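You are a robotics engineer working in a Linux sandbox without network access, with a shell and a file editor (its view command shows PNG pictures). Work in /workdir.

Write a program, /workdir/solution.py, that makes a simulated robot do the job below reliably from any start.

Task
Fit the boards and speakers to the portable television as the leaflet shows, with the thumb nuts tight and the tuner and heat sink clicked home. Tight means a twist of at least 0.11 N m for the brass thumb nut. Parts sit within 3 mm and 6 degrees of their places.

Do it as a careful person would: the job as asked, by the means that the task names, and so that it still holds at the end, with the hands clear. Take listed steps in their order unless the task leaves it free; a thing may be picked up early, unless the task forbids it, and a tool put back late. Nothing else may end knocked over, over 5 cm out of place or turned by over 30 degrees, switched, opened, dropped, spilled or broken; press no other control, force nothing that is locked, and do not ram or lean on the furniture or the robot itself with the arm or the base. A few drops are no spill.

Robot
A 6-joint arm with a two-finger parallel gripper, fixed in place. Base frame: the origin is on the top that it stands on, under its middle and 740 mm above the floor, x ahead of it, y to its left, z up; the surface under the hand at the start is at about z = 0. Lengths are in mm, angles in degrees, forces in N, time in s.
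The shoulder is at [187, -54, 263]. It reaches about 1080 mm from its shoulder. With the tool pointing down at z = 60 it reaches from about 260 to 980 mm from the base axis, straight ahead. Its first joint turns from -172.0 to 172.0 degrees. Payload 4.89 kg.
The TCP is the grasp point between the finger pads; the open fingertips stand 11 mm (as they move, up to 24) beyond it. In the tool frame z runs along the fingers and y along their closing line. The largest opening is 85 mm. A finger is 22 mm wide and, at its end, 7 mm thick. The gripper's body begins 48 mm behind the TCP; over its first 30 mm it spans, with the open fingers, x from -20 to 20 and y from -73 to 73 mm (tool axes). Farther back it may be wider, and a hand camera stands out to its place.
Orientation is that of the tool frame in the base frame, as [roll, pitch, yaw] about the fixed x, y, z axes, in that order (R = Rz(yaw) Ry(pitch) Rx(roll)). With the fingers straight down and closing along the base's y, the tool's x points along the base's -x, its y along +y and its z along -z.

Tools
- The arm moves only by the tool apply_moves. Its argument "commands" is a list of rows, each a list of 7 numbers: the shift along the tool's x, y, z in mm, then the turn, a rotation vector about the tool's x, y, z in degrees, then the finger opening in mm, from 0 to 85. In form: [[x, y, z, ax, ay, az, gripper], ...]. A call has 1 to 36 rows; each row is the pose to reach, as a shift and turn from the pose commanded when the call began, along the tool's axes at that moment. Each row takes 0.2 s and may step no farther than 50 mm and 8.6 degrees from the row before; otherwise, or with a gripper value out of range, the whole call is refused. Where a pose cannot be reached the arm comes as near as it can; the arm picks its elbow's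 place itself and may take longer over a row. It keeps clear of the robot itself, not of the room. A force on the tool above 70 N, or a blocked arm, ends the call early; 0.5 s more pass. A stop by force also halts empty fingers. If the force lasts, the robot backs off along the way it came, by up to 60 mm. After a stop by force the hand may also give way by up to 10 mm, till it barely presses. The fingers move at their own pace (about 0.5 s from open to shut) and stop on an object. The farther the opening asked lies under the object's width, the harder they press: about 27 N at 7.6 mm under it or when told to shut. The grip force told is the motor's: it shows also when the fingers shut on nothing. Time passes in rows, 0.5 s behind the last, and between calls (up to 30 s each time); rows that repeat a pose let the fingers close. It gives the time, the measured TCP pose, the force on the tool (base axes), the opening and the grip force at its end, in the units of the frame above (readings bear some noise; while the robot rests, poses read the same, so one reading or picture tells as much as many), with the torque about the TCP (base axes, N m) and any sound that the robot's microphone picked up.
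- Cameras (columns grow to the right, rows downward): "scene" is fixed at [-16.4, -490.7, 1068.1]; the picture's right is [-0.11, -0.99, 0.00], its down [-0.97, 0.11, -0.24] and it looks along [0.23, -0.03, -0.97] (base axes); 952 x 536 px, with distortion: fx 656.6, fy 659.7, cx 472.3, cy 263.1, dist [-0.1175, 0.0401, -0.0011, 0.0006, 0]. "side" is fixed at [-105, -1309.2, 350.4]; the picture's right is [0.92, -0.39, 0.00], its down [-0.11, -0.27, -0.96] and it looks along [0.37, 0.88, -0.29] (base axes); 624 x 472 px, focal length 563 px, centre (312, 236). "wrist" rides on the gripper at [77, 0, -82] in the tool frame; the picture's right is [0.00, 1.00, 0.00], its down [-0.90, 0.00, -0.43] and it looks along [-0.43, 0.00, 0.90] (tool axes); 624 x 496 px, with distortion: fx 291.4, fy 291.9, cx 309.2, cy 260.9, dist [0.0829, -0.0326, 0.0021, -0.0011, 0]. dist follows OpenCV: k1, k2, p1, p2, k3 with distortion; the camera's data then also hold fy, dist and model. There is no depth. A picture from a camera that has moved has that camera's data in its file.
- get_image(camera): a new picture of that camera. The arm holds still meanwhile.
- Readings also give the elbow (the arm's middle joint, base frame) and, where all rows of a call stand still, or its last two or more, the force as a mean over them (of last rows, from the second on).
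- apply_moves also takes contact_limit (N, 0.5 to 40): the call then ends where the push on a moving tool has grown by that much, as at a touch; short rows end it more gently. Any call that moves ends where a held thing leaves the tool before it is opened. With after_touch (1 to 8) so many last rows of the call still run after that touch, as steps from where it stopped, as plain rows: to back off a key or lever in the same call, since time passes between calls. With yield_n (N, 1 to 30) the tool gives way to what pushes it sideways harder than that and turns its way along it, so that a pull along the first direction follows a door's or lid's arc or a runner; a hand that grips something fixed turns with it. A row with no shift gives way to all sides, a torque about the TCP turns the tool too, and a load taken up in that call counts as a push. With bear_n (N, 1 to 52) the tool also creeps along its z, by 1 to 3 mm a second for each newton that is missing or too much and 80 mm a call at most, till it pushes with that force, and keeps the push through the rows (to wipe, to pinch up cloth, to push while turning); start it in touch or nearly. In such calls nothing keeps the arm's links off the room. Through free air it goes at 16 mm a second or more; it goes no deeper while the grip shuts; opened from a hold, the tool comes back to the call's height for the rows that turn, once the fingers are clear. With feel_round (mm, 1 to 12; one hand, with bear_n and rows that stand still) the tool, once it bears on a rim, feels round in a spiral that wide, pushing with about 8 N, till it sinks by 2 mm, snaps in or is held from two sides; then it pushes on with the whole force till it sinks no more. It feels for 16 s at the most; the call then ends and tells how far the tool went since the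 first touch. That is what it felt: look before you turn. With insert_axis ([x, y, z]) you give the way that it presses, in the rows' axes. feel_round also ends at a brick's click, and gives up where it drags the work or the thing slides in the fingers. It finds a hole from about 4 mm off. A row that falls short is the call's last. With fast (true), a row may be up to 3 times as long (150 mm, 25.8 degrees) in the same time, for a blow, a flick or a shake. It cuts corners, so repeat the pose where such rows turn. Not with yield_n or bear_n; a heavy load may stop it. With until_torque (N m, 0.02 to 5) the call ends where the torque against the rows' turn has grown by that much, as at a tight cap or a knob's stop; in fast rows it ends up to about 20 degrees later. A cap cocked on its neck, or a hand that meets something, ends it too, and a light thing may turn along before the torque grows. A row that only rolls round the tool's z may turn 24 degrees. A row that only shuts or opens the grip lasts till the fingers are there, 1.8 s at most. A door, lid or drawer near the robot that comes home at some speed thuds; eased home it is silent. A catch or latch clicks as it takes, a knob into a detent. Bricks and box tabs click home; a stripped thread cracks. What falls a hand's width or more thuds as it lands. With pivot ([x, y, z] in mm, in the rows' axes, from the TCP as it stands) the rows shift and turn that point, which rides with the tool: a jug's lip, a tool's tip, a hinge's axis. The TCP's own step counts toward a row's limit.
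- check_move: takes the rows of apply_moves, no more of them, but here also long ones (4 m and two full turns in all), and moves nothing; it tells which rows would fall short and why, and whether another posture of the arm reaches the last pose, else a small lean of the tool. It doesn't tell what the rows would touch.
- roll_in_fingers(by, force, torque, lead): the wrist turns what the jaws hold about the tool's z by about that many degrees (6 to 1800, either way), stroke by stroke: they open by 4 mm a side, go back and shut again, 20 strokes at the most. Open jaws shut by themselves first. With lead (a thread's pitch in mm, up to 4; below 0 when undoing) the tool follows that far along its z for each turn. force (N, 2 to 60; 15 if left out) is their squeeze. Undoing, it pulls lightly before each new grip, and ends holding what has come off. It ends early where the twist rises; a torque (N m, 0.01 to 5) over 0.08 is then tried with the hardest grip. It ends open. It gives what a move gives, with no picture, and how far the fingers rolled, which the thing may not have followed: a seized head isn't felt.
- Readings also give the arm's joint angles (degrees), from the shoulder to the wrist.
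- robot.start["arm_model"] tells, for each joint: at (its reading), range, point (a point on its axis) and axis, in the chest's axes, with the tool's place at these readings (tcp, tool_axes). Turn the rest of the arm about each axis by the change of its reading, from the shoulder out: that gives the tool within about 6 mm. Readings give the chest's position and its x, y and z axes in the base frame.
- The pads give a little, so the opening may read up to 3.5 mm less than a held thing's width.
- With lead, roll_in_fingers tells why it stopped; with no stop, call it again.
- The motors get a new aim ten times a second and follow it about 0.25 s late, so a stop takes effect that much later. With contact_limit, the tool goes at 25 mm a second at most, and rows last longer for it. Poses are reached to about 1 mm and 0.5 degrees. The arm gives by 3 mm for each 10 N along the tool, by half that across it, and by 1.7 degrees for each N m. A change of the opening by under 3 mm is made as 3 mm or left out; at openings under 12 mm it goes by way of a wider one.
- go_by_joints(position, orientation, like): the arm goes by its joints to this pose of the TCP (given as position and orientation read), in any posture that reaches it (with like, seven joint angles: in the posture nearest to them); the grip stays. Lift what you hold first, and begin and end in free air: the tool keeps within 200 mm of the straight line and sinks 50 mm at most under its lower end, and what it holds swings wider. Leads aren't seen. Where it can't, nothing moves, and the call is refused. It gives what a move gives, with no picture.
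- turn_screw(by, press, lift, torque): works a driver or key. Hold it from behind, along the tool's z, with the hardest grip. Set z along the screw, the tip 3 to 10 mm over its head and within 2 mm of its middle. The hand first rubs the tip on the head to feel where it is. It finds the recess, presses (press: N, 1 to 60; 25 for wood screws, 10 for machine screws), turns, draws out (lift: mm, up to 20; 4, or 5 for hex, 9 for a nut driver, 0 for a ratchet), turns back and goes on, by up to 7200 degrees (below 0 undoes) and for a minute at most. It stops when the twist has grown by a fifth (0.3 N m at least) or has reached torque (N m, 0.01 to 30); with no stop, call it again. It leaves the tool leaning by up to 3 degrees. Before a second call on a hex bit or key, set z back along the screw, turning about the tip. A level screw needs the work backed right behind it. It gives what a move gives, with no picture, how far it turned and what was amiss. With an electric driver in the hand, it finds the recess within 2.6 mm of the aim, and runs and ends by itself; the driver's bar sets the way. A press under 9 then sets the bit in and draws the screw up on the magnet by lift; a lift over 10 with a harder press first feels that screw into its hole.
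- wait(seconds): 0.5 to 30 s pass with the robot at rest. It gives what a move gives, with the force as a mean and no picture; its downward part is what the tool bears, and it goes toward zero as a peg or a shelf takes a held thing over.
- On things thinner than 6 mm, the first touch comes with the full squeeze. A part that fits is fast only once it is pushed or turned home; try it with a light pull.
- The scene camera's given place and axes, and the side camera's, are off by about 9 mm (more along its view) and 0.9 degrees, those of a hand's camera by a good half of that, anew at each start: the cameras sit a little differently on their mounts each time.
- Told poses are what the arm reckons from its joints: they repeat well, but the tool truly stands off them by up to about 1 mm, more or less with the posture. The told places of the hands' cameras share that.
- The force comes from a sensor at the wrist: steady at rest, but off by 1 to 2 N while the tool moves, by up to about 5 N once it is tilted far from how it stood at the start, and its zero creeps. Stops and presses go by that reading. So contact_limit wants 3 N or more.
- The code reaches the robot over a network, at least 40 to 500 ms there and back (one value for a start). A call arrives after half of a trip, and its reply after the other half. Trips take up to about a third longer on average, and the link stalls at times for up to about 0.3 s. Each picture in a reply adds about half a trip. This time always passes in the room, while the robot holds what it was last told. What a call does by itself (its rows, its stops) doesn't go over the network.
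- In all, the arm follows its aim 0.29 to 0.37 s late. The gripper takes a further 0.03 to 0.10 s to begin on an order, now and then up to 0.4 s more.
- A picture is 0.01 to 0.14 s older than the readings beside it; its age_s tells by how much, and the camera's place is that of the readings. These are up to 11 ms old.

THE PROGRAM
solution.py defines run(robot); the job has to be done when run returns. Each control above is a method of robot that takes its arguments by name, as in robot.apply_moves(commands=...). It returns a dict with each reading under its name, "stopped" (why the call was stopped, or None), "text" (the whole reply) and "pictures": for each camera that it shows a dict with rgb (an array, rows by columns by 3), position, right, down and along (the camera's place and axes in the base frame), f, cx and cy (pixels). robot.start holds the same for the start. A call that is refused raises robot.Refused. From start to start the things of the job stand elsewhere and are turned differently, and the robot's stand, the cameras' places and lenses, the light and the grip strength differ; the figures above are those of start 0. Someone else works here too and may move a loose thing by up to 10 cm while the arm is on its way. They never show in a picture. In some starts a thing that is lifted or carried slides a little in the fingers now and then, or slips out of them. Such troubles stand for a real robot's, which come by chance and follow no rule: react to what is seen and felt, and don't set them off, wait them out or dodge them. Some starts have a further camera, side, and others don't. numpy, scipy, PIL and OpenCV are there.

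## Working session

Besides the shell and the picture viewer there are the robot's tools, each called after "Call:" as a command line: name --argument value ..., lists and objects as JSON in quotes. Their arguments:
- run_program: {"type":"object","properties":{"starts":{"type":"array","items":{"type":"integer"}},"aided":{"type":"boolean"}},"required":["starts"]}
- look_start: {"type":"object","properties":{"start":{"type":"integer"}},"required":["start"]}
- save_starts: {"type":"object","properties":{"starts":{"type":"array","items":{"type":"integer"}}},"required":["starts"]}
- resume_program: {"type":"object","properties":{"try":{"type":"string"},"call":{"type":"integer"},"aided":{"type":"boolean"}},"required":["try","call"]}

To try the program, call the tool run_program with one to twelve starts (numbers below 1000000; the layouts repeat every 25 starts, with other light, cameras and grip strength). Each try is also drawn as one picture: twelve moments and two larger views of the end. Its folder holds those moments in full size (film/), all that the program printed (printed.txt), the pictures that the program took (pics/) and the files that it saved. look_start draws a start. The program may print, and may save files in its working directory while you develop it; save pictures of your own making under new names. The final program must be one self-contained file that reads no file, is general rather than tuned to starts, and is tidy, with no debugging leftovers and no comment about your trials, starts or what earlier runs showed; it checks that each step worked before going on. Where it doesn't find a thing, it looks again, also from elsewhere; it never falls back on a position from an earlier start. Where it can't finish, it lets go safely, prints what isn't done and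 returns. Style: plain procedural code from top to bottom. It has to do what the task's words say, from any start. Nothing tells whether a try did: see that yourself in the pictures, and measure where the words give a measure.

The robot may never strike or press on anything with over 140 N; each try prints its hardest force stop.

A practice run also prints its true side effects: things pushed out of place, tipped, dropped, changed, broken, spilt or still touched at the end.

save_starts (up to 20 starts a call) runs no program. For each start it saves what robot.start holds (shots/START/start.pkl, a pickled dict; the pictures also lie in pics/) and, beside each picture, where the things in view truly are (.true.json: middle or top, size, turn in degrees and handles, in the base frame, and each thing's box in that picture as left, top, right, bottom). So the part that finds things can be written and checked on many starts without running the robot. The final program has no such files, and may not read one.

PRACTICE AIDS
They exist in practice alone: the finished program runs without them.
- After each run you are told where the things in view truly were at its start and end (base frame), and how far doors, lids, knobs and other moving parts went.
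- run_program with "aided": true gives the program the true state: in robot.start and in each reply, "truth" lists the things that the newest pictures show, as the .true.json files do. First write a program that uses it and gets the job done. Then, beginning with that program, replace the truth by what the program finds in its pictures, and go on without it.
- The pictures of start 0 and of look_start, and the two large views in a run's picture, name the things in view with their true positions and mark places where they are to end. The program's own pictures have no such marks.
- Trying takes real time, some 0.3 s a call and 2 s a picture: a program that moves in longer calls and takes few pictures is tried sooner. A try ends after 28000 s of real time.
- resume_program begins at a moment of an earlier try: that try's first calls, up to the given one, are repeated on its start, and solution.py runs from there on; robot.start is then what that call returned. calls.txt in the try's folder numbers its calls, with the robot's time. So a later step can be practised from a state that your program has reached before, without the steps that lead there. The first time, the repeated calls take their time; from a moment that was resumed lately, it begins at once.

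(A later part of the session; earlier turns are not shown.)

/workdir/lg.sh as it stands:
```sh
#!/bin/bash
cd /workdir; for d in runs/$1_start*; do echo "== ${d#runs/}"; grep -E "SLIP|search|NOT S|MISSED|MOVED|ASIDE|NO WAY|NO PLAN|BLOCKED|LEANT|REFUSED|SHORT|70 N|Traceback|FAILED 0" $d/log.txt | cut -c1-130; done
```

Call:
run_program --starts '[346,347,348,349,360,361,363,364,352,353,357,362]' --aided false

```text
start 346: the program ran to its end; ended at 1681 s after 580 calls; force stops 0; side effects: none; picture: runs/028_start346/film.png
truly, at the start (base frame, mm): white spacer middle [241.0, -735.0, 6.0], turned -43.0 degrees; blue bush middle [94.0, -692.0, 5.0], turned 171.0 degrees; white spacer middle [99.0, -545.0, 6.0], turned -160.0 degrees; blue bush middle [111.0, -510.0, 5.0], turned 21.0 degrees; white spacer middle [185.0, -692.0, 6.0], turned 105.0 degrees; blue bush middle [193.0, -657.0, 5.0], turned -106.0 degrees; white spacer middle [226.0, -842.0, 6.0], turned -147.0 degrees; blue bush middle [259.0, -633.0, 5.0], turned -180.0 degrees; slim speaker middle [515.0, -100.0, 12.0], turned -156.0 degrees; slim speaker middle [591.0, -690.0, 12.0], turned 28.0 degrees; brown supply board middle [118.0, -364.0, 12.0], turned 69.0 degrees; green signal board middle [317.0, 25.0, 16.0], turned 180.0 degrees; brass thumb nut middle [291.0, -832.0, 7.0], turned -13.0 degrees; brass thumb nut middle [413.0, -641.0, 7.0], turned -79.0 degrees; brass thumb nut middle [366.0, -598.0, 7.0], turned 55.0 degrees; brass thumb nut middle [437.0, -801.0, 7.0], turned 120.0 degrees
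truly, at the end (base frame, mm): white spacer middle [315.0, -352.0, 40.0], turned 4.0 degrees; blue bush middle [239.0, -530.0, 39.0], turned 168.0 degrees; white spacer middle [387.0, -252.0, 40.0], turned -84.0 degrees; blue bush middle [239.0, -250.0, 39.0], turned 22.0 degrees; white spacer middle [387.0, -428.0, 40.0], turned 149.0 degrees; blue bush middle [239.0, -430.0, 39.0], turned -121.0 degrees; white spacer middle [315.0, -529.0, 40.0], turned -102.0 degrees; blue bush middle [239.0, -350.0, 39.0], turned 151.0 degrees; slim speaker middle [239.0, -300.0, 47.0], turned 90.0 degrees; slim speaker middle [239.0, -481.0, 47.0], turned 90.0 degrees; brown supply board middle [387.0, -340.0, 58.0], turned -90.0 degrees; green signal board middle [315.0, -440.0, 53.0], turned -90.0 degrees; brass thumb nut middle [315.0, -528.0, 55.0], turned -88.0 degrees; brass thumb nut middle [387.0, -428.0, 54.0], turned -63.0 degrees; brass thumb nut middle [387.0, -252.0, 54.0], turned 20.0 degrees; brass thumb nut middle [315.0, -352.0, 54.0], turned 60.0 degrees
All parts are fitted.

start 347: the program ran to its end; ended at 1567 s after 524 calls; force stops 0; side effects: none; picture: runs/028_start347/film.png
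truly, at the start (base frame, mm): white spacer middle [632.0, -362.0, 6.0], turned -101.0 degrees; blue bush middle [595.0, -311.0, 5.0], turned -6.0 degrees; white spacer middle [463.0, -438.0, 6.0], turned -118.0 degrees; blue bush middle [618.0, -277.0, 5.0], turned -158.0 degrees; white spacer middle [438.0, -290.0, 6.0], turned 16.0 degrees; blue bush middle [666.0, -404.0, 5.0], turned -127.0 degrees; white spacer middle [575.0, -439.0, 6.0], turned -3.0 degrees; blue bush middle [483.0, -318.0, 5.0], turned -179.0 degrees; slim speaker middle [332.0, 331.0, 12.0], turned 158.0 degrees; slim speaker middle [832.0, -120.0, 12.0], turned 93.0 degrees; brown supply board middle [291.0, 107.0, 28.0], turned 45.0 degrees; green signal board middle [184.0, 222.0, 11.0], turned -64.0 degrees; brass thumb nut middle [706.0, -143.0, 7.0], turned 124.0 degrees; brass thumb nut middle [765.0, -250.0, 7.0], turned 158.0 degrees; brass thumb nut middle [802.0, -289.0, 7.0], turned 2.0 degrees; brass thumb nut middle [666.0, -174.0, 7.0], turned -176.0 degrees
truly, at the end (base frame, mm): white spacer middle [577.0, -29.0, 40.0], turned -71.0 degrees; blue bush middle [473.0, -135.0, 39.0], turned -8.0 degrees; white spacer middle [472.0, -26.0, 40.0], turned -116.0 degrees; blue bush middle [416.0, -79.0, 39.0], turned 171.0 degrees; white spacer middle [452.0, 96.0, 40.0], turned 16.0 degrees; blue bush middle [543.0, -206.0, 39.0], turned -154.0 degrees; white spacer middle [596.0, -150.0, 40.0], turned -4.0 degrees; blue bush middle [346.0, -8.0, 39.0], turned -119.0 degrees; slim speaker middle [381.0, -43.0, 47.0], turned 135.0 degrees; slim speaker middle [509.0, -170.0, 47.0], turned 135.0 degrees; brown supply board middle [514.0, 33.0, 58.0], turned -45.0 degrees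; green signal board middle [534.0, -88.0, 53.0], turned -45.0 degrees; brass thumb nut middle [576.0, -29.0, 54.0], turned 134.0 degrees; brass thumb nut middle [472.0, -26.0, 54.0], turned 106.0 degrees; brass thumb nut middle [596.0, -151.0, 55.0], turned -61.0 degrees; brass thumb nut middle [452.0, 95.0, 55.0], turned 165.0 degrees
All parts are fitted.

start 348: the program ran to its end; ended at 1677 s after 570 calls; force stops 0; side effects: none; picture: runs/028_start348/film.png
truly, at the start (base frame, mm): white spacer middle [38.0, -745.0, 6.0], turned 170.0 degrees; blue bush middle [22.0, -668.0, 5.0], turned 103.0 degrees; white spacer middle [2.0, -756.0, 6.0], turned -126.0 degrees; blue bush middle [-7.0, -601.0, 5.0], turned -163.0 degrees; white spacer middle [185.0, -741.0, 6.0], turned -155.0 degrees; blue bush middle [148.0, -641.0, 5.0], turned 71.0 degrees; white spacer middle [69.0, -839.0, 6.0], turned 173.0 degrees; blue bush middle [104.0, -788.0, 5.0], turned -23.0 degrees; slim speaker middle [454.0, -96.0, 12.0], turned -110.0 degrees; slim speaker middle [492.0, -727.0, 12.0], turned -127.0 degrees; brown supply board middle [232.0, -180.0, 28.0], turned 0.0 degrees; green signal board middle [232.0, -90.0, 23.0], turned 0.0 degrees; brass thumb nut middle [256.0, -786.0, 7.0], turned -60.0 degrees; brass thumb nut middle [234.0, -879.0, 7.0], turned -114.0 degrees; brass thumb nut middle [287.0, -879.0, 7.0], turned -125.0 degrees; brass thumb nut middle [331.0, -806.0, 7.0], turned 161.0 degrees
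truly, at the end (base frame, mm): white spacer middle [337.0, -478.0, 40.0], turned -129.0 degrees; blue bush middle [189.0, -480.0, 39.0], turned 102.0 degrees; white spacer middle [265.0, -403.0, 40.0], turned -50.0 degrees; blue bush middle [189.0, -400.0, 39.0], turned -161.0 degrees; white spacer middle [336.0, -302.0, 40.0], turned -95.0 degrees; blue bush middle [189.0, -300.0, 39.0], turned 113.0 degrees; white spacer middle [265.0, -579.0, 40.0], turned -143.0 degrees; blue bush middle [189.0, -580.0, 39.0], turned 27.0 degrees; slim speaker middle [189.0, -351.0, 47.0], turned -90.0 degrees; slim speaker middle [188.0, -531.0, 47.0], turned 90.0 degrees; brown supply board middle [337.0, -390.0, 58.0], turned -90.0 degrees; green signal board middle [265.0, -490.0, 53.0], turned -90.0 degrees; brass thumb nut middle [337.0, -302.0, 54.0], turned 20.0 degrees; brass thumb nut middle [265.0, -578.0, 54.0], turned -119.0 degrees; brass thumb nut middle [265.0, -402.0, 54.0], turned 131.0 degrees; brass thumb nut middle [337.0, -478.0, 54.0], turned 88.0 degrees
All parts are fitted.

start 349: the program ran to its end; ended at 1964 s after 699 calls; force stops 0; side effects: none; picture: runs/028_start349/film.png
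truly, at the start (base frame, mm): white spacer middle [257.0, -688.0, 6.0], turned 159.0 degrees; blue bush middle [146.0, -637.0, 5.0], turned -73.0 degrees; white spacer middle [196.0, -780.0, 6.0], turned 39.0 degrees; blue bush middle [71.0, -706.0, 5.0], turned -156.0 degrees; white spacer middle [230.0, -847.0, 6.0], turned 0.0 degrees; blue bush middle [189.0, -733.0, 5.0], turned -37.0 degrees; white spacer middle [269.0, -778.0, 6.0], turned 12.0 degrees; blue bush middle [168.0, -872.0, 5.0], turned 156.0 degrees; slim speaker middle [515.0, -113.0, 12.0], turned 104.0 degrees; slim speaker middle [444.0, -746.0, 12.0], turned -93.0 degrees; brown supply board middle [282.0, -180.0, 28.0], turned 0.0 degrees; green signal board middle [297.0, -6.0, 17.0], turned -48.0 degrees; brass thumb nut middle [458.0, -453.0, 7.0], turned -7.0 degrees; brass thumb nut middle [327.0, -753.0, 7.0], turned -116.0 degrees; brass thumb nut middle [364.0, -833.0, 7.0], turned 167.0 degrees; brass thumb nut middle [367.0, -687.0, 7.0], turned 138.0 degrees
truly, at the end (base frame, mm): white spacer middle [387.0, -302.0, 40.0], turned 146.0 degrees; blue bush middle [239.0, -300.0, 39.0], turned -21.0 degrees; blue bush middle [239.0, -480.0, 39.0], turned -173.0 degrees; white spacer middle [315.0, -578.0, 40.0], turned -10.0 degrees; blue bush middle [239.0, -400.0, 39.0], turned 26.0 degrees; white spacer middle [388.0, -478.0, 40.0], turned -2.0 degrees; blue bush middle [239.0, -580.0, 39.0], turned 121.0 degrees; slim speaker middle [239.0, -350.0, 47.0], turned 90.0 degrees; slim speaker middle [239.0, -530.0, 47.0], turned -90.0 degrees; brown supply board middle [387.0, -390.0, 58.0], turned -90.0 degrees; green signal board middle [314.0, -490.0, 53.0], turned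 -90.0 degrees; brass thumb nut middle [315.0, -578.0, 54.0], turned 178.0 degrees; brass thumb nut middle [387.0, -478.0, 55.0], turned -164.0 degrees; brass thumb nut middle [315.0, -402.0, 54.0], turned 125.0 degrees; brass thumb nut middle [387.0, -302.0, 54.0], turned 84.0 degrees; silver tuner middle [301.0, -460.0, 56.0], turned -90.0 degrees
All parts are fitted.

start 360: the program ran to its end; ended at 1612 s after 532 calls; force stops 0; side effects: none; picture: runs/028_start360/film.png
truly, at the start (base frame, mm): white spacer middle [241.0, -815.0, 6.0], turned 139.0 degrees; blue bush middle [237.0, -746.0, 5.0], turned 82.0 degrees; white spacer middle [79.0, -616.0, 6.0], turned 138.0 degrees; blue bush middle [256.0, -689.0, 5.0], turned -180.0 degrees; white spacer middle [146.0, -840.0, 6.0], turned -138.0 degrees; blue bush middle [170.0, -745.0, 5.0], turned 167.0 degrees; white spacer middle [171.0, -664.0, 6.0], turned -71.0 degrees; blue bush middle [145.0, -565.0, 5.0], turned -52.0 degrees; slim speaker middle [465.0, -114.0, 12.0], turned -62.0 degrees; slim speaker middle [491.0, -719.0, 12.0], turned 144.0 degrees; brown supply board middle [282.0, -180.0, 28.0], turned 0.0 degrees; green signal board middle [307.0, 5.0, 10.0], turned -112.0 degrees; brass thumb nut middle [461.0, -532.0, 7.0], turned -176.0 degrees; brass thumb nut middle [304.0, -716.0, 7.0], turned 144.0 degrees; brass thumb nut middle [308.0, -868.0, 7.0], turned -48.0 degrees; brass thumb nut middle [360.0, -825.0, 7.0], turned 147.0 degrees
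truly, at the end (base frame, mm): white spacer middle [387.0, -478.0, 40.0], turned 124.0 degrees; blue bush middle [239.0, -480.0, 39.0], turned 33.0 degrees; white spacer middle [315.0, -403.0, 40.0], turned -161.0 degrees; blue bush middle [239.0, -400.0, 39.0], turned 136.0 degrees; white spacer middle [315.0, -578.0, 40.0], turned -153.0 degrees; blue bush middle [239.0, -580.0, 39.0], turned 150.0 degrees; white spacer middle [387.0, -302.0, 40.0], turned -56.0 degrees; blue bush middle [239.0, -300.0, 39.0], turned -70.0 degrees; slim speaker middle [239.0, -349.0, 47.0], turned -90.0 degrees; slim speaker middle [240.0, -530.0, 47.0], turned 90.0 degrees; brown supply board middle [387.0, -390.0, 58.0], turned -90.0 degrees; green signal board middle [315.0, -490.0, 53.0], turned -90.0 degrees; brass thumb nut middle [387.0, -302.0, 54.0], turned -167.0 degrees; brass thumb nut middle [387.0, -478.0, 54.0], turned 166.0 degrees; brass thumb nut middle [315.0, -578.0, 54.0], turned -128.0 degrees; brass thumb nut middle [315.0, -402.0, 54.0], turned 111.0 degrees
All parts are fitted.

start 361: the program ran to its end; ended at 1903 s after 647 calls; force stops 0; side effects: none; picture: runs/028_start361/film.png
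truly, at the start (base frame, mm): white spacer middle [505.0, -156.0, 6.0], turned -113.0 degrees; blue bush middle [493.0, -110.0, 5.0], turned 20.0 degrees; white spacer middle [227.0, -41.0, 6.0], turned -33.0 degrees; blue bush middle [372.0, -213.0, 5.0], turned -104.0 degrees; white spacer middle [418.0, -44.0, 6.0], turned -120.0 degrees; blue bush middle [292.0, -212.0, 5.0], turned 173.0 degrees; white spacer middle [318.0, -118.0, 6.0], turned 146.0 degrees; blue bush middle [376.0, -247.0, 5.0], turned -178.0 degrees; slim speaker middle [1013.0, -428.0, 12.0], turned 25.0 degrees; slim speaker middle [286.0, -464.0, 12.0], turned 87.0 degrees; brown supply board middle [870.0, -282.0, 28.0], turned -90.0 degrees; green signal board middle [1020.0, -281.0, 11.0], turned 178.0 degrees; brass thumb nut middle [395.0, -348.0, 7.0], turned 64.0 degrees; brass thumb nut middle [343.0, -498.0, 7.0], turned 43.0 degrees; brass thumb nut middle [201.0, -301.0, 7.0], turned 175.0 degrees; brass thumb nut middle [304.0, -559.0, 7.0], turned 98.0 degrees
truly, at the end (base frame, mm): slim speaker middle [700.0, -239.0, 47.0], turned 0.0 degrees; slim speaker middle [520.0, -239.0, 47.0], turned 0.0 degrees; brown supply board middle [660.0, -387.0, 58.0], turned 180.0 degrees; green signal board middle [561.0, -315.0, 53.0], turned 180.0 degrees; brass thumb nut middle [748.0, -387.0, 54.0], turned 10.0 degrees; brass thumb nut middle [572.0, -387.0, 54.0], turned 5.0 degrees; brass thumb nut middle [472.0, -315.0, 54.0], turned -152.0 degrees; brass thumb nut middle [648.0, -315.0, 54.0], turned 132.0 degrees; silver tuner middle [591.0, -302.0, 56.0], turned -180.0 degrees; black heat sink middle [530.0, -309.0, 57.0], turned -180.0 degrees; television leaflet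 middle [592.0, -568.0, 133.0], turned 178.0 degrees
All parts are fitted.

start 363: the program ran to its end; ended at 1708 s after 525 calls; force stops 0; side effects: none; picture: runs/028_start363/film.png
truly, at the start (base frame, mm): white spacer middle [232.0, -695.0, 6.0], turned -140.0 degrees; blue bush middle [171.0, -765.0, 5.0], turned 5.0 degrees; white spacer middle [112.0, -557.0, 6.0], turned 162.0 degrees; blue bush middle [79.0, -750.0, 5.0], turned 172.0 degrees; white spacer middle [151.0, -681.0, 6.0], turned 1.0 degrees; blue bush middle [204.0, -818.0, 5.0], turned 119.0 degrees; white spacer middle [118.0, -892.0, 6.0], turned 175.0 degrees; blue bush middle [121.0, -720.0, 5.0], turned 78.0 degrees; slim speaker middle [578.0, -133.0, 12.0], turned -66.0 degrees; slim speaker middle [396.0, -754.0, 12.0], turned 7.0 degrees; brown supply board middle [282.0, -180.0, 28.0], turned 0.0 degrees; green signal board middle [326.0, -18.0, 16.0], turned -15.0 degrees; brass thumb nut middle [353.0, -677.0, 7.0], turned -42.0 degrees; brass thumb nut middle [307.0, -861.0, 7.0], turned 119.0 degrees; brass thumb nut middle [290.0, -905.0, 7.0], turned -12.0 degrees; brass thumb nut middle [440.0, -698.0, 7.0], turned -72.0 degrees
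truly, at the end (base frame, mm): white spacer middle [316.0, -402.0, 40.0], turned 118.0 degrees; blue bush middle [239.0, -400.0, 39.0], turned 58.0 degrees; white spacer middle [387.0, -302.0, 40.0], turned 177.0 degrees; blue bush middle [239.0, -480.0, 39.0], turned 145.0 degrees; white spacer middle [387.0, -478.0, 40.0], turned 46.0 degrees; blue bush middle [239.0, -580.0, 39.0], turned 120.0 degrees; white spacer middle [315.0, -578.0, 40.0], turned -140.0 degrees; blue bush middle [239.0, -300.0, 39.0], turned 155.0 degrees; slim speaker middle [239.0, -351.0, 47.0], turned -90.0 degrees; slim speaker middle [239.0, -530.0, 47.0], turned 90.0 degrees; brown supply board middle [387.0, -390.0, 58.0], turned -90.0 degrees; green signal board middle [315.0, -490.0, 53.0], turned -90.0 degrees; brass thumb nut middle [387.0, -302.0, 54.0], turned 13.0 degrees; brass thumb nut middle [315.0, -402.0, 54.0], turned -172.0 degrees; brass thumb nut middle [315.0, -578.0, 54.0], turned -101.0 degrees; brass thumb nut middle [387.0, -478.0, 54.0], turned -113.0 degrees
All parts are fitted.

start 364: the program ran to its end; ended at 1639 s after 510 calls; force stops 0; side effects: none; picture: runs/028_start364/film.png
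truly, at the start (base frame, mm): white spacer middle [464.0, -110.0, 6.0], turned 3.0 degrees; blue bush middle [316.0, -234.0, 5.0], turned 24.0 degrees; white spacer middle [471.0, -204.0, 6.0], turned -118.0 degrees; blue bush middle [546.0, -288.0, 5.0], turned 63.0 degrees; white spacer middle [351.0, -274.0, 6.0], turned -60.0 degrees; blue bush middle [439.0, -163.0, 5.0], turned 69.0 degrees; white spacer middle [410.0, -270.0, 6.0], turned 49.0 degrees; blue bush middle [431.0, -306.0, 5.0], turned -68.0 degrees; slim speaker middle [309.0, 510.0, 12.0], turned 77.0 degrees; slim speaker middle [683.0, -131.0, 12.0], turned 72.0 degrees; brown supply board middle [150.0, 249.0, 28.0], turned 45.0 degrees; green signal board middle [53.0, 376.0, 10.0], turned -60.0 degrees; brass thumb nut middle [565.0, -153.0, 7.0], turned 138.0 degrees; brass thumb nut middle [746.0, 35.0, 7.0], turned 161.0 degrees; brass thumb nut middle [724.0, 90.0, 7.0], turned 110.0 degrees; brass thumb nut middle [651.0, -52.0, 7.0], turned -174.0 degrees
truly, at the end (base frame, mm): white spacer middle [311.0, 237.0, 40.0], turned 2.0 degrees; blue bush middle [275.0, 63.0, 39.0], turned 24.0 degrees; white spacer middle [436.0, 112.0, 40.0], turned -118.0 degrees; blue bush middle [402.0, -64.0, 39.0], turned 101.0 degrees; white spacer middle [331.0, 115.0, 40.0], turned -56.0 degrees; blue bush middle [204.0, 134.0, 39.0], turned 72.0 degrees; white spacer middle [455.0, -9.0, 40.0], turned 50.0 degrees; blue bush middle [331.0, 6.0, 39.0], turned -68.0 degrees; slim speaker middle [240.0, 98.0, 47.0], turned 135.0 degrees; slim speaker middle [367.0, -29.0, 47.0], turned 135.0 degrees; brown supply board middle [373.0, 174.0, 58.0], turned -45.0 degrees; green signal board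 middle [393.0, 53.0, 53.0], turned -45.0 degrees; brass thumb nut middle [330.0, 115.0, 54.0], turned 156.0 degrees; brass thumb nut middle [455.0, -9.0, 54.0], turned 89.0 degrees; brass thumb nut middle [310.0, 237.0, 54.0], turned 145.0 degrees; brass thumb nut middle [435.0, 112.0, 54.0], turned -156.0 degrees
All parts are fitted.

start 352: the program ran to its end; ended at 2011 s after 638 calls; force stops 0; side effects: none; picture: runs/028_start352/film.png
truly, at the start (base frame, mm): white spacer middle [182.0, -643.0, 6.0], turned 125.0 degrees; blue bush middle [140.0, -574.0, 5.0], turned 167.0 degrees; white spacer middle [207.0, -608.0, 6.0], turned -66.0 degrees; blue bush middle [136.0, -803.0, 5.0], turned 129.0 degrees; white spacer middle [173.0, -712.0, 6.0], turned -39.0 degrees; blue bush middle [243.0, -624.0, 5.0], turned -122.0 degrees; white spacer middle [20.0, -584.0, 6.0], turned -26.0 degrees; blue bush middle [44.0, -490.0, 5.0], turned -89.0 degrees; slim speaker middle [453.0, -101.0, 12.0], turned -107.0 degrees; slim speaker middle [494.0, -681.0, 12.0], turned 174.0 degrees; brown supply board middle [282.0, -130.0, 28.0], turned 0.0 degrees; green signal board middle [334.0, 34.0, 18.0], turned 70.0 degrees; brass thumb nut middle [287.0, -706.0, 7.0], turned 22.0 degrees; brass thumb nut middle [298.0, -630.0, 7.0], turned 60.0 degrees; brass thumb nut middle [410.0, -740.0, 7.0], turned 51.0 degrees; brass thumb nut middle [389.0, -680.0, 7.0], turned 90.0 degrees
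truly, at the end (base frame, mm): white spacer middle [387.0, -428.0, 40.0], turned 156.0 degrees; blue bush middle [239.0, -350.0, 39.0], turned 155.0 degrees; white spacer middle [387.0, -252.0, 40.0], turned -5.0 degrees; blue bush middle [239.0, -530.0, 39.0], turned -175.0 degrees; white spacer middle [315.0, -528.0, 40.0], turned -9.0 degrees; blue bush middle [239.0, -430.0, 39.0], turned -97.0 degrees; white spacer middle [315.0, -352.0, 40.0], turned -27.0 degrees; blue bush middle [239.0, -250.0, 39.0], turned -93.0 degrees; slim speaker middle [239.0, -300.0, 47.0], turned -90.0 degrees; slim speaker middle [240.0, -479.0, 47.0], turned 90.0 degrees; brown supply board middle [387.0, -340.0, 58.0], turned -90.0 degrees; green signal board middle [316.0, -441.0, 53.0], turned -90.0 degrees; brass thumb nut middle [387.0, -428.0, 55.0], turned 46.0 degrees; brass thumb nut middle [387.0, -252.0, 54.0], turned 89.0 degrees; brass thumb nut middle [315.0, -352.0, 55.0], turned 95.0 degrees; brass thumb nut middle [315.0, -528.0, 54.0], turned -33.0 degrees
All parts are fitted.

start 353: the program ran to its end; ended at 1428 s after 511 calls; force stops 0; side effects: none; picture: runs/028_start353/film.png
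truly, at the start (base frame, mm): white spacer middle [141.0, -630.0, 6.0], turned -37.0 degrees; blue bush middle [2.0, -566.0, 5.0], turned 127.0 degrees; white spacer middle [94.0, -557.0, 6.0], turned 162.0 degrees; blue bush middle [152.0, -516.0, 5.0], turned 55.0 degrees; white spacer middle [140.0, -694.0, 6.0], turned -42.0 degrees; blue bush middle [167.0, -758.0, 5.0], turned 151.0 degrees; white spacer middle [187.0, -658.0, 6.0], turned -44.0 degrees; blue bush middle [270.0, -620.0, 5.0], turned -4.0 degrees; slim speaker middle [484.0, -108.0, 12.0], turned -25.0 degrees; slim speaker middle [418.0, -697.0, 12.0], turned -82.0 degrees; brown supply board middle [282.0, -130.0, 28.0], turned 0.0 degrees; green signal board middle [334.0, 33.0, 7.0], turned 179.0 degrees; brass thumb nut middle [317.0, -619.0, 7.0], turned 88.0 degrees; brass thumb nut middle [298.0, -806.0, 7.0], turned -125.0 degrees; brass thumb nut middle [436.0, -598.0, 7.0], turned 1.0 degrees; brass thumb nut middle [526.0, -683.0, 7.0], turned 155.0 degrees
truly, at the end (base frame, mm): white spacer middle [315.0, -352.0, 40.0], turned 8.0 degrees; blue bush middle [239.0, -430.0, 39.0], turned 127.0 degrees; white spacer middle [387.0, -252.0, 40.0], turned -124.0 degrees; blue bush middle [239.0, -250.0, 39.0], turned 99.0 degrees; white spacer middle [315.0, -528.0, 40.0], turned -12.0 degrees; blue bush middle [239.0, -530.0, 39.0], turned 121.0 degrees; white spacer middle [387.0, -428.0, 40.0], turned -15.0 degrees; blue bush middle [239.0, -350.0, 39.0], turned 25.0 degrees; slim speaker middle [239.0, -299.0, 47.0], turned -90.0 degrees; slim speaker middle [239.0, -480.0, 47.0], turned -90.0 degrees; brown supply board middle [387.0, -341.0, 58.0], turned -90.0 degrees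; green signal board middle [315.0, -440.0, 53.0], turned -90.0 degrees; brass thumb nut middle [387.0, -428.0, 54.0], turned 103.0 degrees; brass thumb nut middle [315.0, -528.0, 55.0], turned -81.0 degrees; brass thumb nut middle [387.0, -252.0, 55.0], turned -49.0 degrees; brass thumb nut middle [315.0, -352.0, 54.0], turned 164.0 degrees
All parts are fitted.

start 357: the program ran to its end; ended at 1559 s after 533 calls; force stops 0; side effects: none; picture: runs/028_start357/film.png
truly, at the start (base frame, mm): white spacer middle [102.0, -631.0, 6.0], turned 18.0 degrees; blue bush middle [77.0, -671.0, 5.0], turned -17.0 degrees; white spacer middle [64.0, -722.0, 6.0], turned -31.0 degrees; blue bush middle [246.0, -745.0, 5.0], turned 8.0 degrees; white spacer middle [180.0, -618.0, 6.0], turned 114.0 degrees; blue bush middle [62.0, -529.0, 5.0], turned 175.0 degrees; white spacer middle [146.0, -509.0, 6.0], turned -96.0 degrees; blue bush middle [222.0, -658.0, 5.0], turned 100.0 degrees; slim speaker middle [521.0, -36.0, 12.0], turned 51.0 degrees; slim speaker middle [419.0, -709.0, 12.0], turned -91.0 degrees; brown supply board middle [282.0, -130.0, 28.0], turned 0.0 degrees; green signal board middle [282.0, -40.0, 23.0], turned 0.0 degrees; brass thumb nut middle [432.0, -597.0, 7.0], turned 44.0 degrees; brass thumb nut middle [540.0, -622.0, 7.0], turned 20.0 degrees; brass thumb nut middle [305.0, -833.0, 7.0], turned -3.0 degrees; brass thumb nut middle [288.0, -694.0, 7.0], turned -150.0 degrees
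truly, at the end (base frame, mm): white spacer middle [315.0, -352.0, 40.0], turned 49.0 degrees; blue bush middle [239.0, -430.0, 39.0], turned 24.0 degrees; white spacer middle [315.0, -528.0, 40.0], turned -17.0 degrees; blue bush middle [240.0, -530.0, 39.0], turned 34.0 degrees; white spacer middle [387.0, -428.0, 40.0], turned 113.0 degrees; blue bush middle [239.0, -250.0, 39.0], turned 174.0 degrees; white spacer middle [387.0, -252.0, 40.0], turned -82.0 degrees; blue bush middle [239.0, -350.0, 39.0], turned 143.0 degrees; slim speaker middle [239.0, -300.0, 47.0], turned 90.0 degrees; slim speaker middle [240.0, -480.0, 47.0], turned -90.0 degrees; brown supply board middle [387.0, -339.0, 58.0], turned -90.0 degrees; green signal board middle [315.0, -440.0, 53.0], turned -90.0 degrees; brass thumb nut middle [387.0, -252.0, 54.0], turned -6.0 degrees; brass thumb nut middle [387.0, -428.0, 54.0], turned -2.0 degrees; brass thumb nut middle [315.0, -528.0, 54.0], turned -45.0 degrees; brass thumb nut middle [315.0, -352.0, 54.0], turned -113.0 degrees
All parts are fitted.

start 362: the program ran to its end; ended at 1593 s after 507 calls; force stops 0; side effects: none; picture: runs/028_start362/film.png
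truly, at the start (base frame, mm): white spacer middle [516.0, -119.0, 6.0], turned 106.0 degrees; blue bush middle [300.0, -264.0, 5.0], turned 167.0 degrees; white spacer middle [441.0, -75.0, 6.0], turned 141.0 degrees; blue bush middle [608.0, -65.0, 5.0], turned 162.0 degrees; white spacer middle [604.0, -139.0, 6.0], turned 79.0 degrees; blue bush middle [529.0, -78.0, 5.0], turned 72.0 degrees; white spacer middle [483.0, -248.0, 6.0], turned 26.0 degrees; blue bush middle [469.0, -141.0, 5.0], turned -161.0 degrees; slim speaker middle [993.0, -448.0, 12.0], turned -144.0 degrees; slim speaker middle [405.0, -432.0, 12.0], turned 176.0 degrees; brown supply board middle [970.0, -282.0, 28.0], turned -90.0 degrees; green signal board middle [1060.0, -282.0, 23.0], turned -90.0 degrees; brass thumb nut middle [330.0, -326.0, 7.0], turned 118.0 degrees; brass thumb nut middle [438.0, -498.0, 7.0], turned -15.0 degrees; brass thumb nut middle [314.0, -371.0, 7.0], turned 128.0 degrees; brass thumb nut middle [376.0, -365.0, 7.0], turned -115.0 degrees
truly, at the end (base frame, mm): white spacer middle [748.0, -314.0, 40.0], turned 138.0 degrees; blue bush middle [570.0, -239.0, 39.0], turned -132.0 degrees; white spacer middle [572.0, -314.0, 40.0], turned 138.0 degrees; blue bush middle [850.0, -239.0, 39.0], turned 100.0 degrees; white spacer middle [848.0, -386.0, 40.0], turned 110.0 degrees; blue bush middle [750.0, -239.0, 39.0], turned 98.0 degrees; white spacer middle [672.0, -386.0, 40.0], turned 54.0 degrees; blue bush middle [670.0, -239.0, 39.0], turned 170.0 degrees; slim speaker middle [799.0, -239.0, 47.0], turned -180.0 degrees; slim speaker middle [619.0, -239.0, 47.0], turned 180.0 degrees; brown supply board middle [760.0, -387.0, 58.0], turned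 180.0 degrees; green signal board middle [659.0, -314.0, 53.0], turned -180.0 degrees; brass thumb nut middle [748.0, -315.0, 54.0], turned 87.0 degrees; brass thumb nut middle [848.0, -387.0, 54.0], turned -19.0 degrees; brass thumb nut middle [572.0, -315.0, 54.0], turned 132.0 degrees; brass thumb nut middle [672.0, -387.0, 54.0], turned -96.0 degrees
All parts are fitted.
```

```bash
cd /workdir && ./lg.sh 028
```

```text
== 028_start346
[481 1457] search slim speaker 1 2 202 []
[484 1464] search slim speaker 1 2 190 []
[487 1473] search slim speaker 1 2 199 []
[493 1490] search slim speaker 1 2 472 []
[500 1510] search slim speaker 1 2 196 []
[503 1518] search slim speaker 1 2 193 []
== 028_start347
[123 275] NOT SEATED
[244 682] MOVED
[473 1480] BLOCKED 16.6
== 028_start348
[225 500] SLIP [ 280.2  -743.4   128.3   -64.8   179.78]
[308 932] MISSED
[517 1590] BLOCKED 15.47
== 028_start349
[47 107] MISSED
[119 261] SLIP [ 296.2 -597.   112.5   37.   157.5]
[163 354] SLIP [ 224.8 -846.3  107.7  165.1  155.8]
[282 594] SLIP [ 428.3 -390.6  139.6    6.6  168.1]
[299 633] CARRY FAILED 0 None 18.5 [ 471.4 -419.7   41.6    0.5  146.8]
[321 685] CARRY FAILED 0 None 18.7 [ 228.2 -657.8   35.2   90.4  135.1]
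[326 708] PUT ASIDE [  36.79 -527.28   10.01    0.03   90.17] 3.57
[401 1130] NO PLAN brass thumb nut [  36.76 -527.98    9.7    -0.35   90.  ]
[449 1385] CARRY FAILED 0 None 14.1 [  39.8  -521.     37.5    -1.2   159.89]
[453 1395] PUT ASIDE [  71.73 -525.53   10.55  131.11   89.98] 0
[562 1757] BLOCKED 16.3
[626 1856] SLIP [ 234.1  -624.5   108.5   140.3   179.55]
== 028_start352
[139 333] SLIP [ 306.  -129.5  103.2 -179.8  168.3]
[269 787] SLIP [ 390.8 -672.3  113.1  179.3  179.9]
[318 1027] MISSED
[367 1280] MISSED
[385 1324] MISSED
[404 1378] CARRY FAILED 0 None 18.9 [ 389.6  -801.7    39.7    90.6   147.09]
[409 1410] PUT ASIDE [ 112.97 -516.81    9.77  135.16   90.05] 6.38
[417 1429] NO PLAN brass thumb nut [ 113.95 -518.38    9.7   136.93   90.  ]
[587 1914] BLOCKED 18.56
== 028_start353
== 028_start357
[76 164] BLOCKED 21.38
[338 1226] MISSED
== 028_start360
[70 173] MISSED
== 028_start361
[274 855] SLIP [ 391.5  -538.9   260.9   132.5   179.64]
[281 868] search brass thumb nut 1 2 191 [(0.1, [304.0, -560.0, 7.0]), (0.12, [345.0, -498.0, 7.0]), (0.44, [266.0, -484.0, 7.0]),
[287 883] NOT SEEN brass thumb nut
[294 906] search brass thumb nut 1 2 191 [(0.1, [304.0, -560.0, 7.0]), (0.32, [268.0, -511.0, 7.0]), (0.12, [344.0, -499.0, 7.0]),
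[300 920] NOT SEEN brass thumb nut
[307 945] search brass thumb nut 1 2 191 [(0.1, [304.0, -560.0, 7.0]), (0.32, [268.0, -511.0, 7.0]), (0.12, [344.0, -499.0, 7.0]),
[313 956] NOT SEEN brass thumb nut
[320 980] search brass thumb nut 1 2 191 [(0.1, [304.0, -560.0, 7.0]), (0.32, [268.0, -510.0, 7.0]), (0.12, [344.0, -498.0, 7.0]),
[326 991] NOT SEEN brass thumb nut
[333 1015] search brass thumb nut 2 2 191 [(0.1, [304.0, -560.0, 7.0]), (0.33, [268.0, -510.0, 7.0]), (0.12, [344.0, -499.0, 7.0])
[410 1449] MISSED
[573 1730] SLIP [ 278.9 -462.4  133.    83.3  179.9]
[595 1802] PUT ASIDE [ 571.   -117.38    1.52    0.1     0.16] 0
== 028_start362
[179 403] BLOCKED 11.09
== 028_start363
[65 165] MOVED
[429 1528] BLOCKED 16.22
== 028_start364
```

View /workdir/runs/028_start349/film.png

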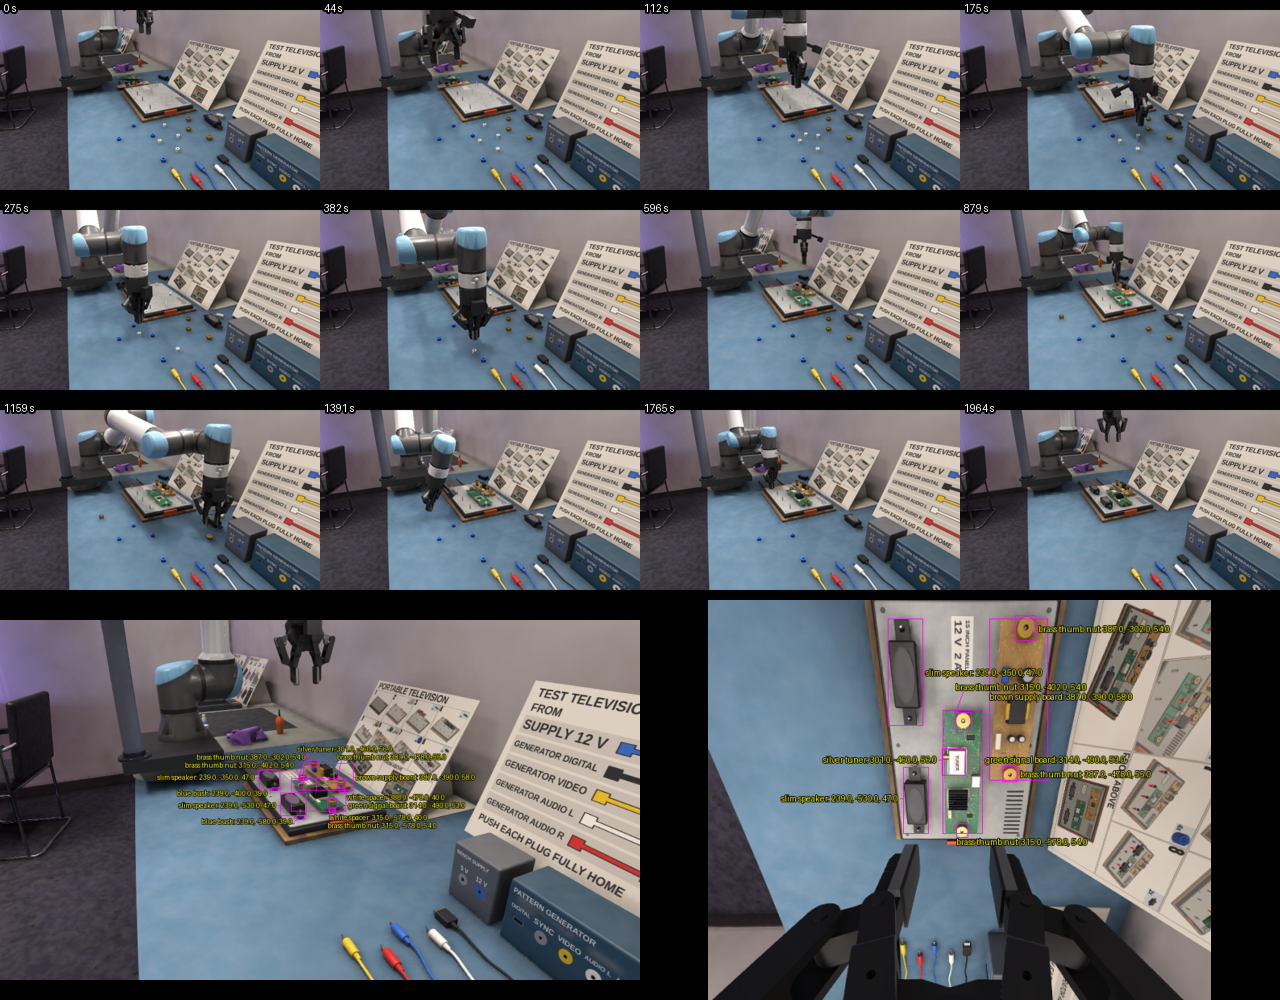

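```bash
cd /workdir && for s in 348 349 352 357 360 361; do echo == $s; grep -B6 MISSED runs/028_start$s/log.txt | grep -vE "KEPT|seat|\] tv" | cut -c1-170; done; grep -B10 -A6 "NOT SEATED" runs/028_start347/log.txt | cut -c1-170
```

```text
== 348
[301 916] stray brass thumb nut [(1, 0.55), (1, 0.55), (2, 0.55), (3, 0.53), (175, 0.47), (175, 0.47), (142, 0.46)] [ 287.46 -878.97   -0.47    0.      0.91] 0.87
[303 927] look brass thumb nut [ 287.34 -878.97    0.      0.      0.  ] 0.87 grip 0.0 19.4 cost 6.59 1
[304 927] recheck [ 287.7  -879.23    0.   -180.      0.  ] [-0.35  0.26 -0.    0.    0.    0.  ] 0.91
[306 931] creep [-0.21 -0.88  0.49] [0.7, -0.2, 0.1]  None
[307 932] grip 10.8 0.0 [0.6, 0.0, 0.4]
[308 932] recheck [ 287.32 -878.94    0.02 -180.      0.  ] [ 0.29 -0.19  0.   -0.    0.   -0.  ] 0.17
[308 932] MISSED
== 349
[42 102] look white spacer [ 256.46 -687.67    0.      0.      0.  ] 0.93 grip 16.0 13 cost 22.38 1
[43 102] recheck [ 256.93 -687.87    0.   -150.      0.  ] [-0.31  0.41  0.    0.    0.   -0.  ] 0.88
[45 106] creep [0.09 0.48 0.21] [-1.4, 0.7, -0.2]  None
[46 107] grip 4.4 0.2 [-1.2, 0.5, -0.2]
[47 107] recheck [ 256.45 -687.99   -0.22 -150.      0.  ] [0.17 0.14 0.   0.   0.   0.  ] 0.42
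[47 107] MISSED
== 352
[311 1009] stray brass thumb nut [(2, 0.54), (2, 0.54), (1, 0.54), (179, 0.44), (39, 0.44), (43, 0.42), (139, 0.41)] [ 411.03 -740.14   -0.27    0.01    1.81] 0.8
[313 1021] look brass thumb nut [ 410.86 -740.      0.      0.      0.  ] 0.8 grip 0.0 19.4 cost 4.46 1
[314 1021] recheck [ 410.85 -740.32    0.   -150.      0.  ] [ 0.17  0.27 -0.    0.    0.   -0.  ] 0.92
[316 1025] creep [-0.02  0.2  -0.37] [-0.9, -0.4, 0.6]  None
[317 1027] grip 10.8 0.1 [-0.9, -0.6, 0.4]
[318 1027] recheck [ 409.92 -740.41   -0.13 -150.      0.  ] [ 0.85 -0.13  0.    0.    0.   -0.  ] 0.36
[318 1027] MISSED
--
[362 1260] stray brass thumb nut [(177, 0.26), (1, 0.22), (0, 0.21), (143, 0.21), (43, 0.21), (42, 0.2), (43, 0.2)] [ 388.17 -799.12   14.52 -179.95  176.54] 0.51
[364 1275] look brass thumb nut [ 388.39 -799.48   14.   -180.    180.  ] 0.51 grip 90.5 19.4 cost 291.11 1
[365 1275] recheck [ 388.78 -799.79   14.41 -180.    179.83] [-0.39 -0.31 -0.41  0.08 -0.15 -0.  ] 0.56
[367 1280] creep [0.06 4.39 8.9 ] [-0.6, 0.9, 0.5] stopped in row 7: the force on None
[367 1280] MISSED
[378 1299] stray brass thumb nut [(177, 0.55), (1, 0.47), (10, 0.44), (139, 0.35), (180, 0.34), (139, 0.32), (1, 0.31)] [ 388.73 -800.39   13.58  179.96  176.7 ] 0.68
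[380 1318] look brass thumb nut [ 388.55 -800.75   14.    180.    180.  ] 0.68 grip 102.1 19.4 cost 282.88 1
[381 1318] recheck [ 388.75 -800.7    13.95  180.    179.87] [-0.2   0.05  0.05 -0.14 -0.01  0.  ] 0.7
[383 1322] creep [ 0.43  0.26 -0.39] [-1.3, 2.3, -0.1]  None
[384 1324] grip 10.8 0.1 [-0.3, 2.3, -0.6]
[385 1324] recheck [ 388.86 -800.43   14.   -180.    179.72] [-0.06 -0.07 -0.02 -0.   -0.01  0.  ] 0.24
[385 1324] MISSED
== 357
[333 1222] look tuner [ 341.69 -654.55    0.    171.01    0.  ] 0.68 grip 0.0 36 cost 5.46 1
[334 1222] recheck [ 341.36 -654.27    0.    171.21    0.  ] [ 0.37 -0.23  0.    0.    0.    0.2 ] 0.73
[336 1226] creep [ 0.33  0.54 -0.3 ] [-0.5, -1.2, 0.9]  None
[337 1226] grip 27.6 0.0 [-0.2, -0.9, 1.3]
[338 1226] recheck [ 341.5  -654.9    -1.08  170.95    0.  ] [-0.14  0.03  0.    0.    0.   -0.22] 0.24
[338 1226] MISSED
== 360
[65 168] look white spacer [  79.05 -615.66    0.      0.      0.  ] 0.94 grip 16.0 13 cost 22.95 1
[66 168] recheck [  79.72 -615.4     0.   -150.      0.  ] [-0.71  0.1   0.    0.    0.   -0.  ] 0.93
[68 172] creep [-0.04  0.56 -0.17] [1.1, -1.4, 0.7]  None
[69 173] grip 3.6 0.0 [1.0, -1.5, 0.6]
[70 173] recheck [  79.17 -615.82   -0.44 -150.      0.  ] [0.07 0.14 0.   0.   0.   0.  ] 0.38
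[70 173] MISSED
== 361
[405 1444] look tuner [ 375.49 -422.42   -0.     86.4     0.  ] 0.68 grip 0.0 36 cost 4.14 1
[406 1444] recheck [ 375.63 -422.55   -0.     86.16    0.  ] [-0.12 -0.15  0.    0.    0.   -0.24] 0.91
[408 1448] creep [ 0.11 -0.31  0.31] [0.3, -0.7, 0.8]  None
[409 1449] grip 26.8 0.0 [0.2, -1.2, 0.9]
[410 1449] recheck [ 374.92 -422.46   -0.48   86.61    0.  ] [0.   0.48 0.   0.   0.   0.45] 0.19
[410 1449] MISSED
[110 253] recheck [ 575.77 -438.82    0.   -165.      0.  ] [-0.3  -0.73  0.    0.    0.    0.  ] 0.93
[112 257] creep [-0.26  0.11 -0.03] [2.0, -0.4, 0.7]  None
[113 258] grip 12.5 27.3 [1.5, -0.6, 1.0]
[114 258] recheck [ 575.44 -439.36   -0.08 -165.      0.  ] [0.25 0.21 0.   0.   0.   0.  ] 0.67
[115 260] creep [-0.26  0.31  0.07] [1.8, -0.8, -0.2]  None
[118 267] hand [-0.03 -0.02 -0.    0.12 -0.02  0.  ] 0.36  12.5
[118 267] tv [-0.7  -0.23 -0.43  0.02  0.02 -0.03] 0.87
[120 272] creep [-0.5  -0.05  4.46] [1.8, -0.7, 0.9] stopped in row 16: the force o None
[123 275] tv [-0.1   0.59 -0.35  0.01 -0.01 -0.03] 0.89
[123 275] seat [-0.18  0.1   0.02 -0.17 -0.19 -0.  ] 0.08 0.26
[123 275] NOT SEATED
[129 282] stray white spacer [(0, 0.27), (1, 0.27), (2, 0.19), (88, 0.16), (91, 0.15), (2, 0.15), (47, 0.15)] [ 595.96 -150.47   32.91   -0.      0.31] 0.65
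[132 295] KEPT 4
[137 306] look brown supply board [291.63 107.85  15.31  44.68   0.22] 0.91 grip 15.0 56 cost 19.32 1
[138 306] recheck [291.23 107.64  15.36  44.66   0.25] [-0.42  0.13  0.06 -0.09  0.02 -0.02] 0.87
[140 310] creep [0.16 0.01 0.07] [1.2, 0.0, -0.1]  None
[141 312] grip 56.0 40.4 [1.2, -0.4, -0.1]
```

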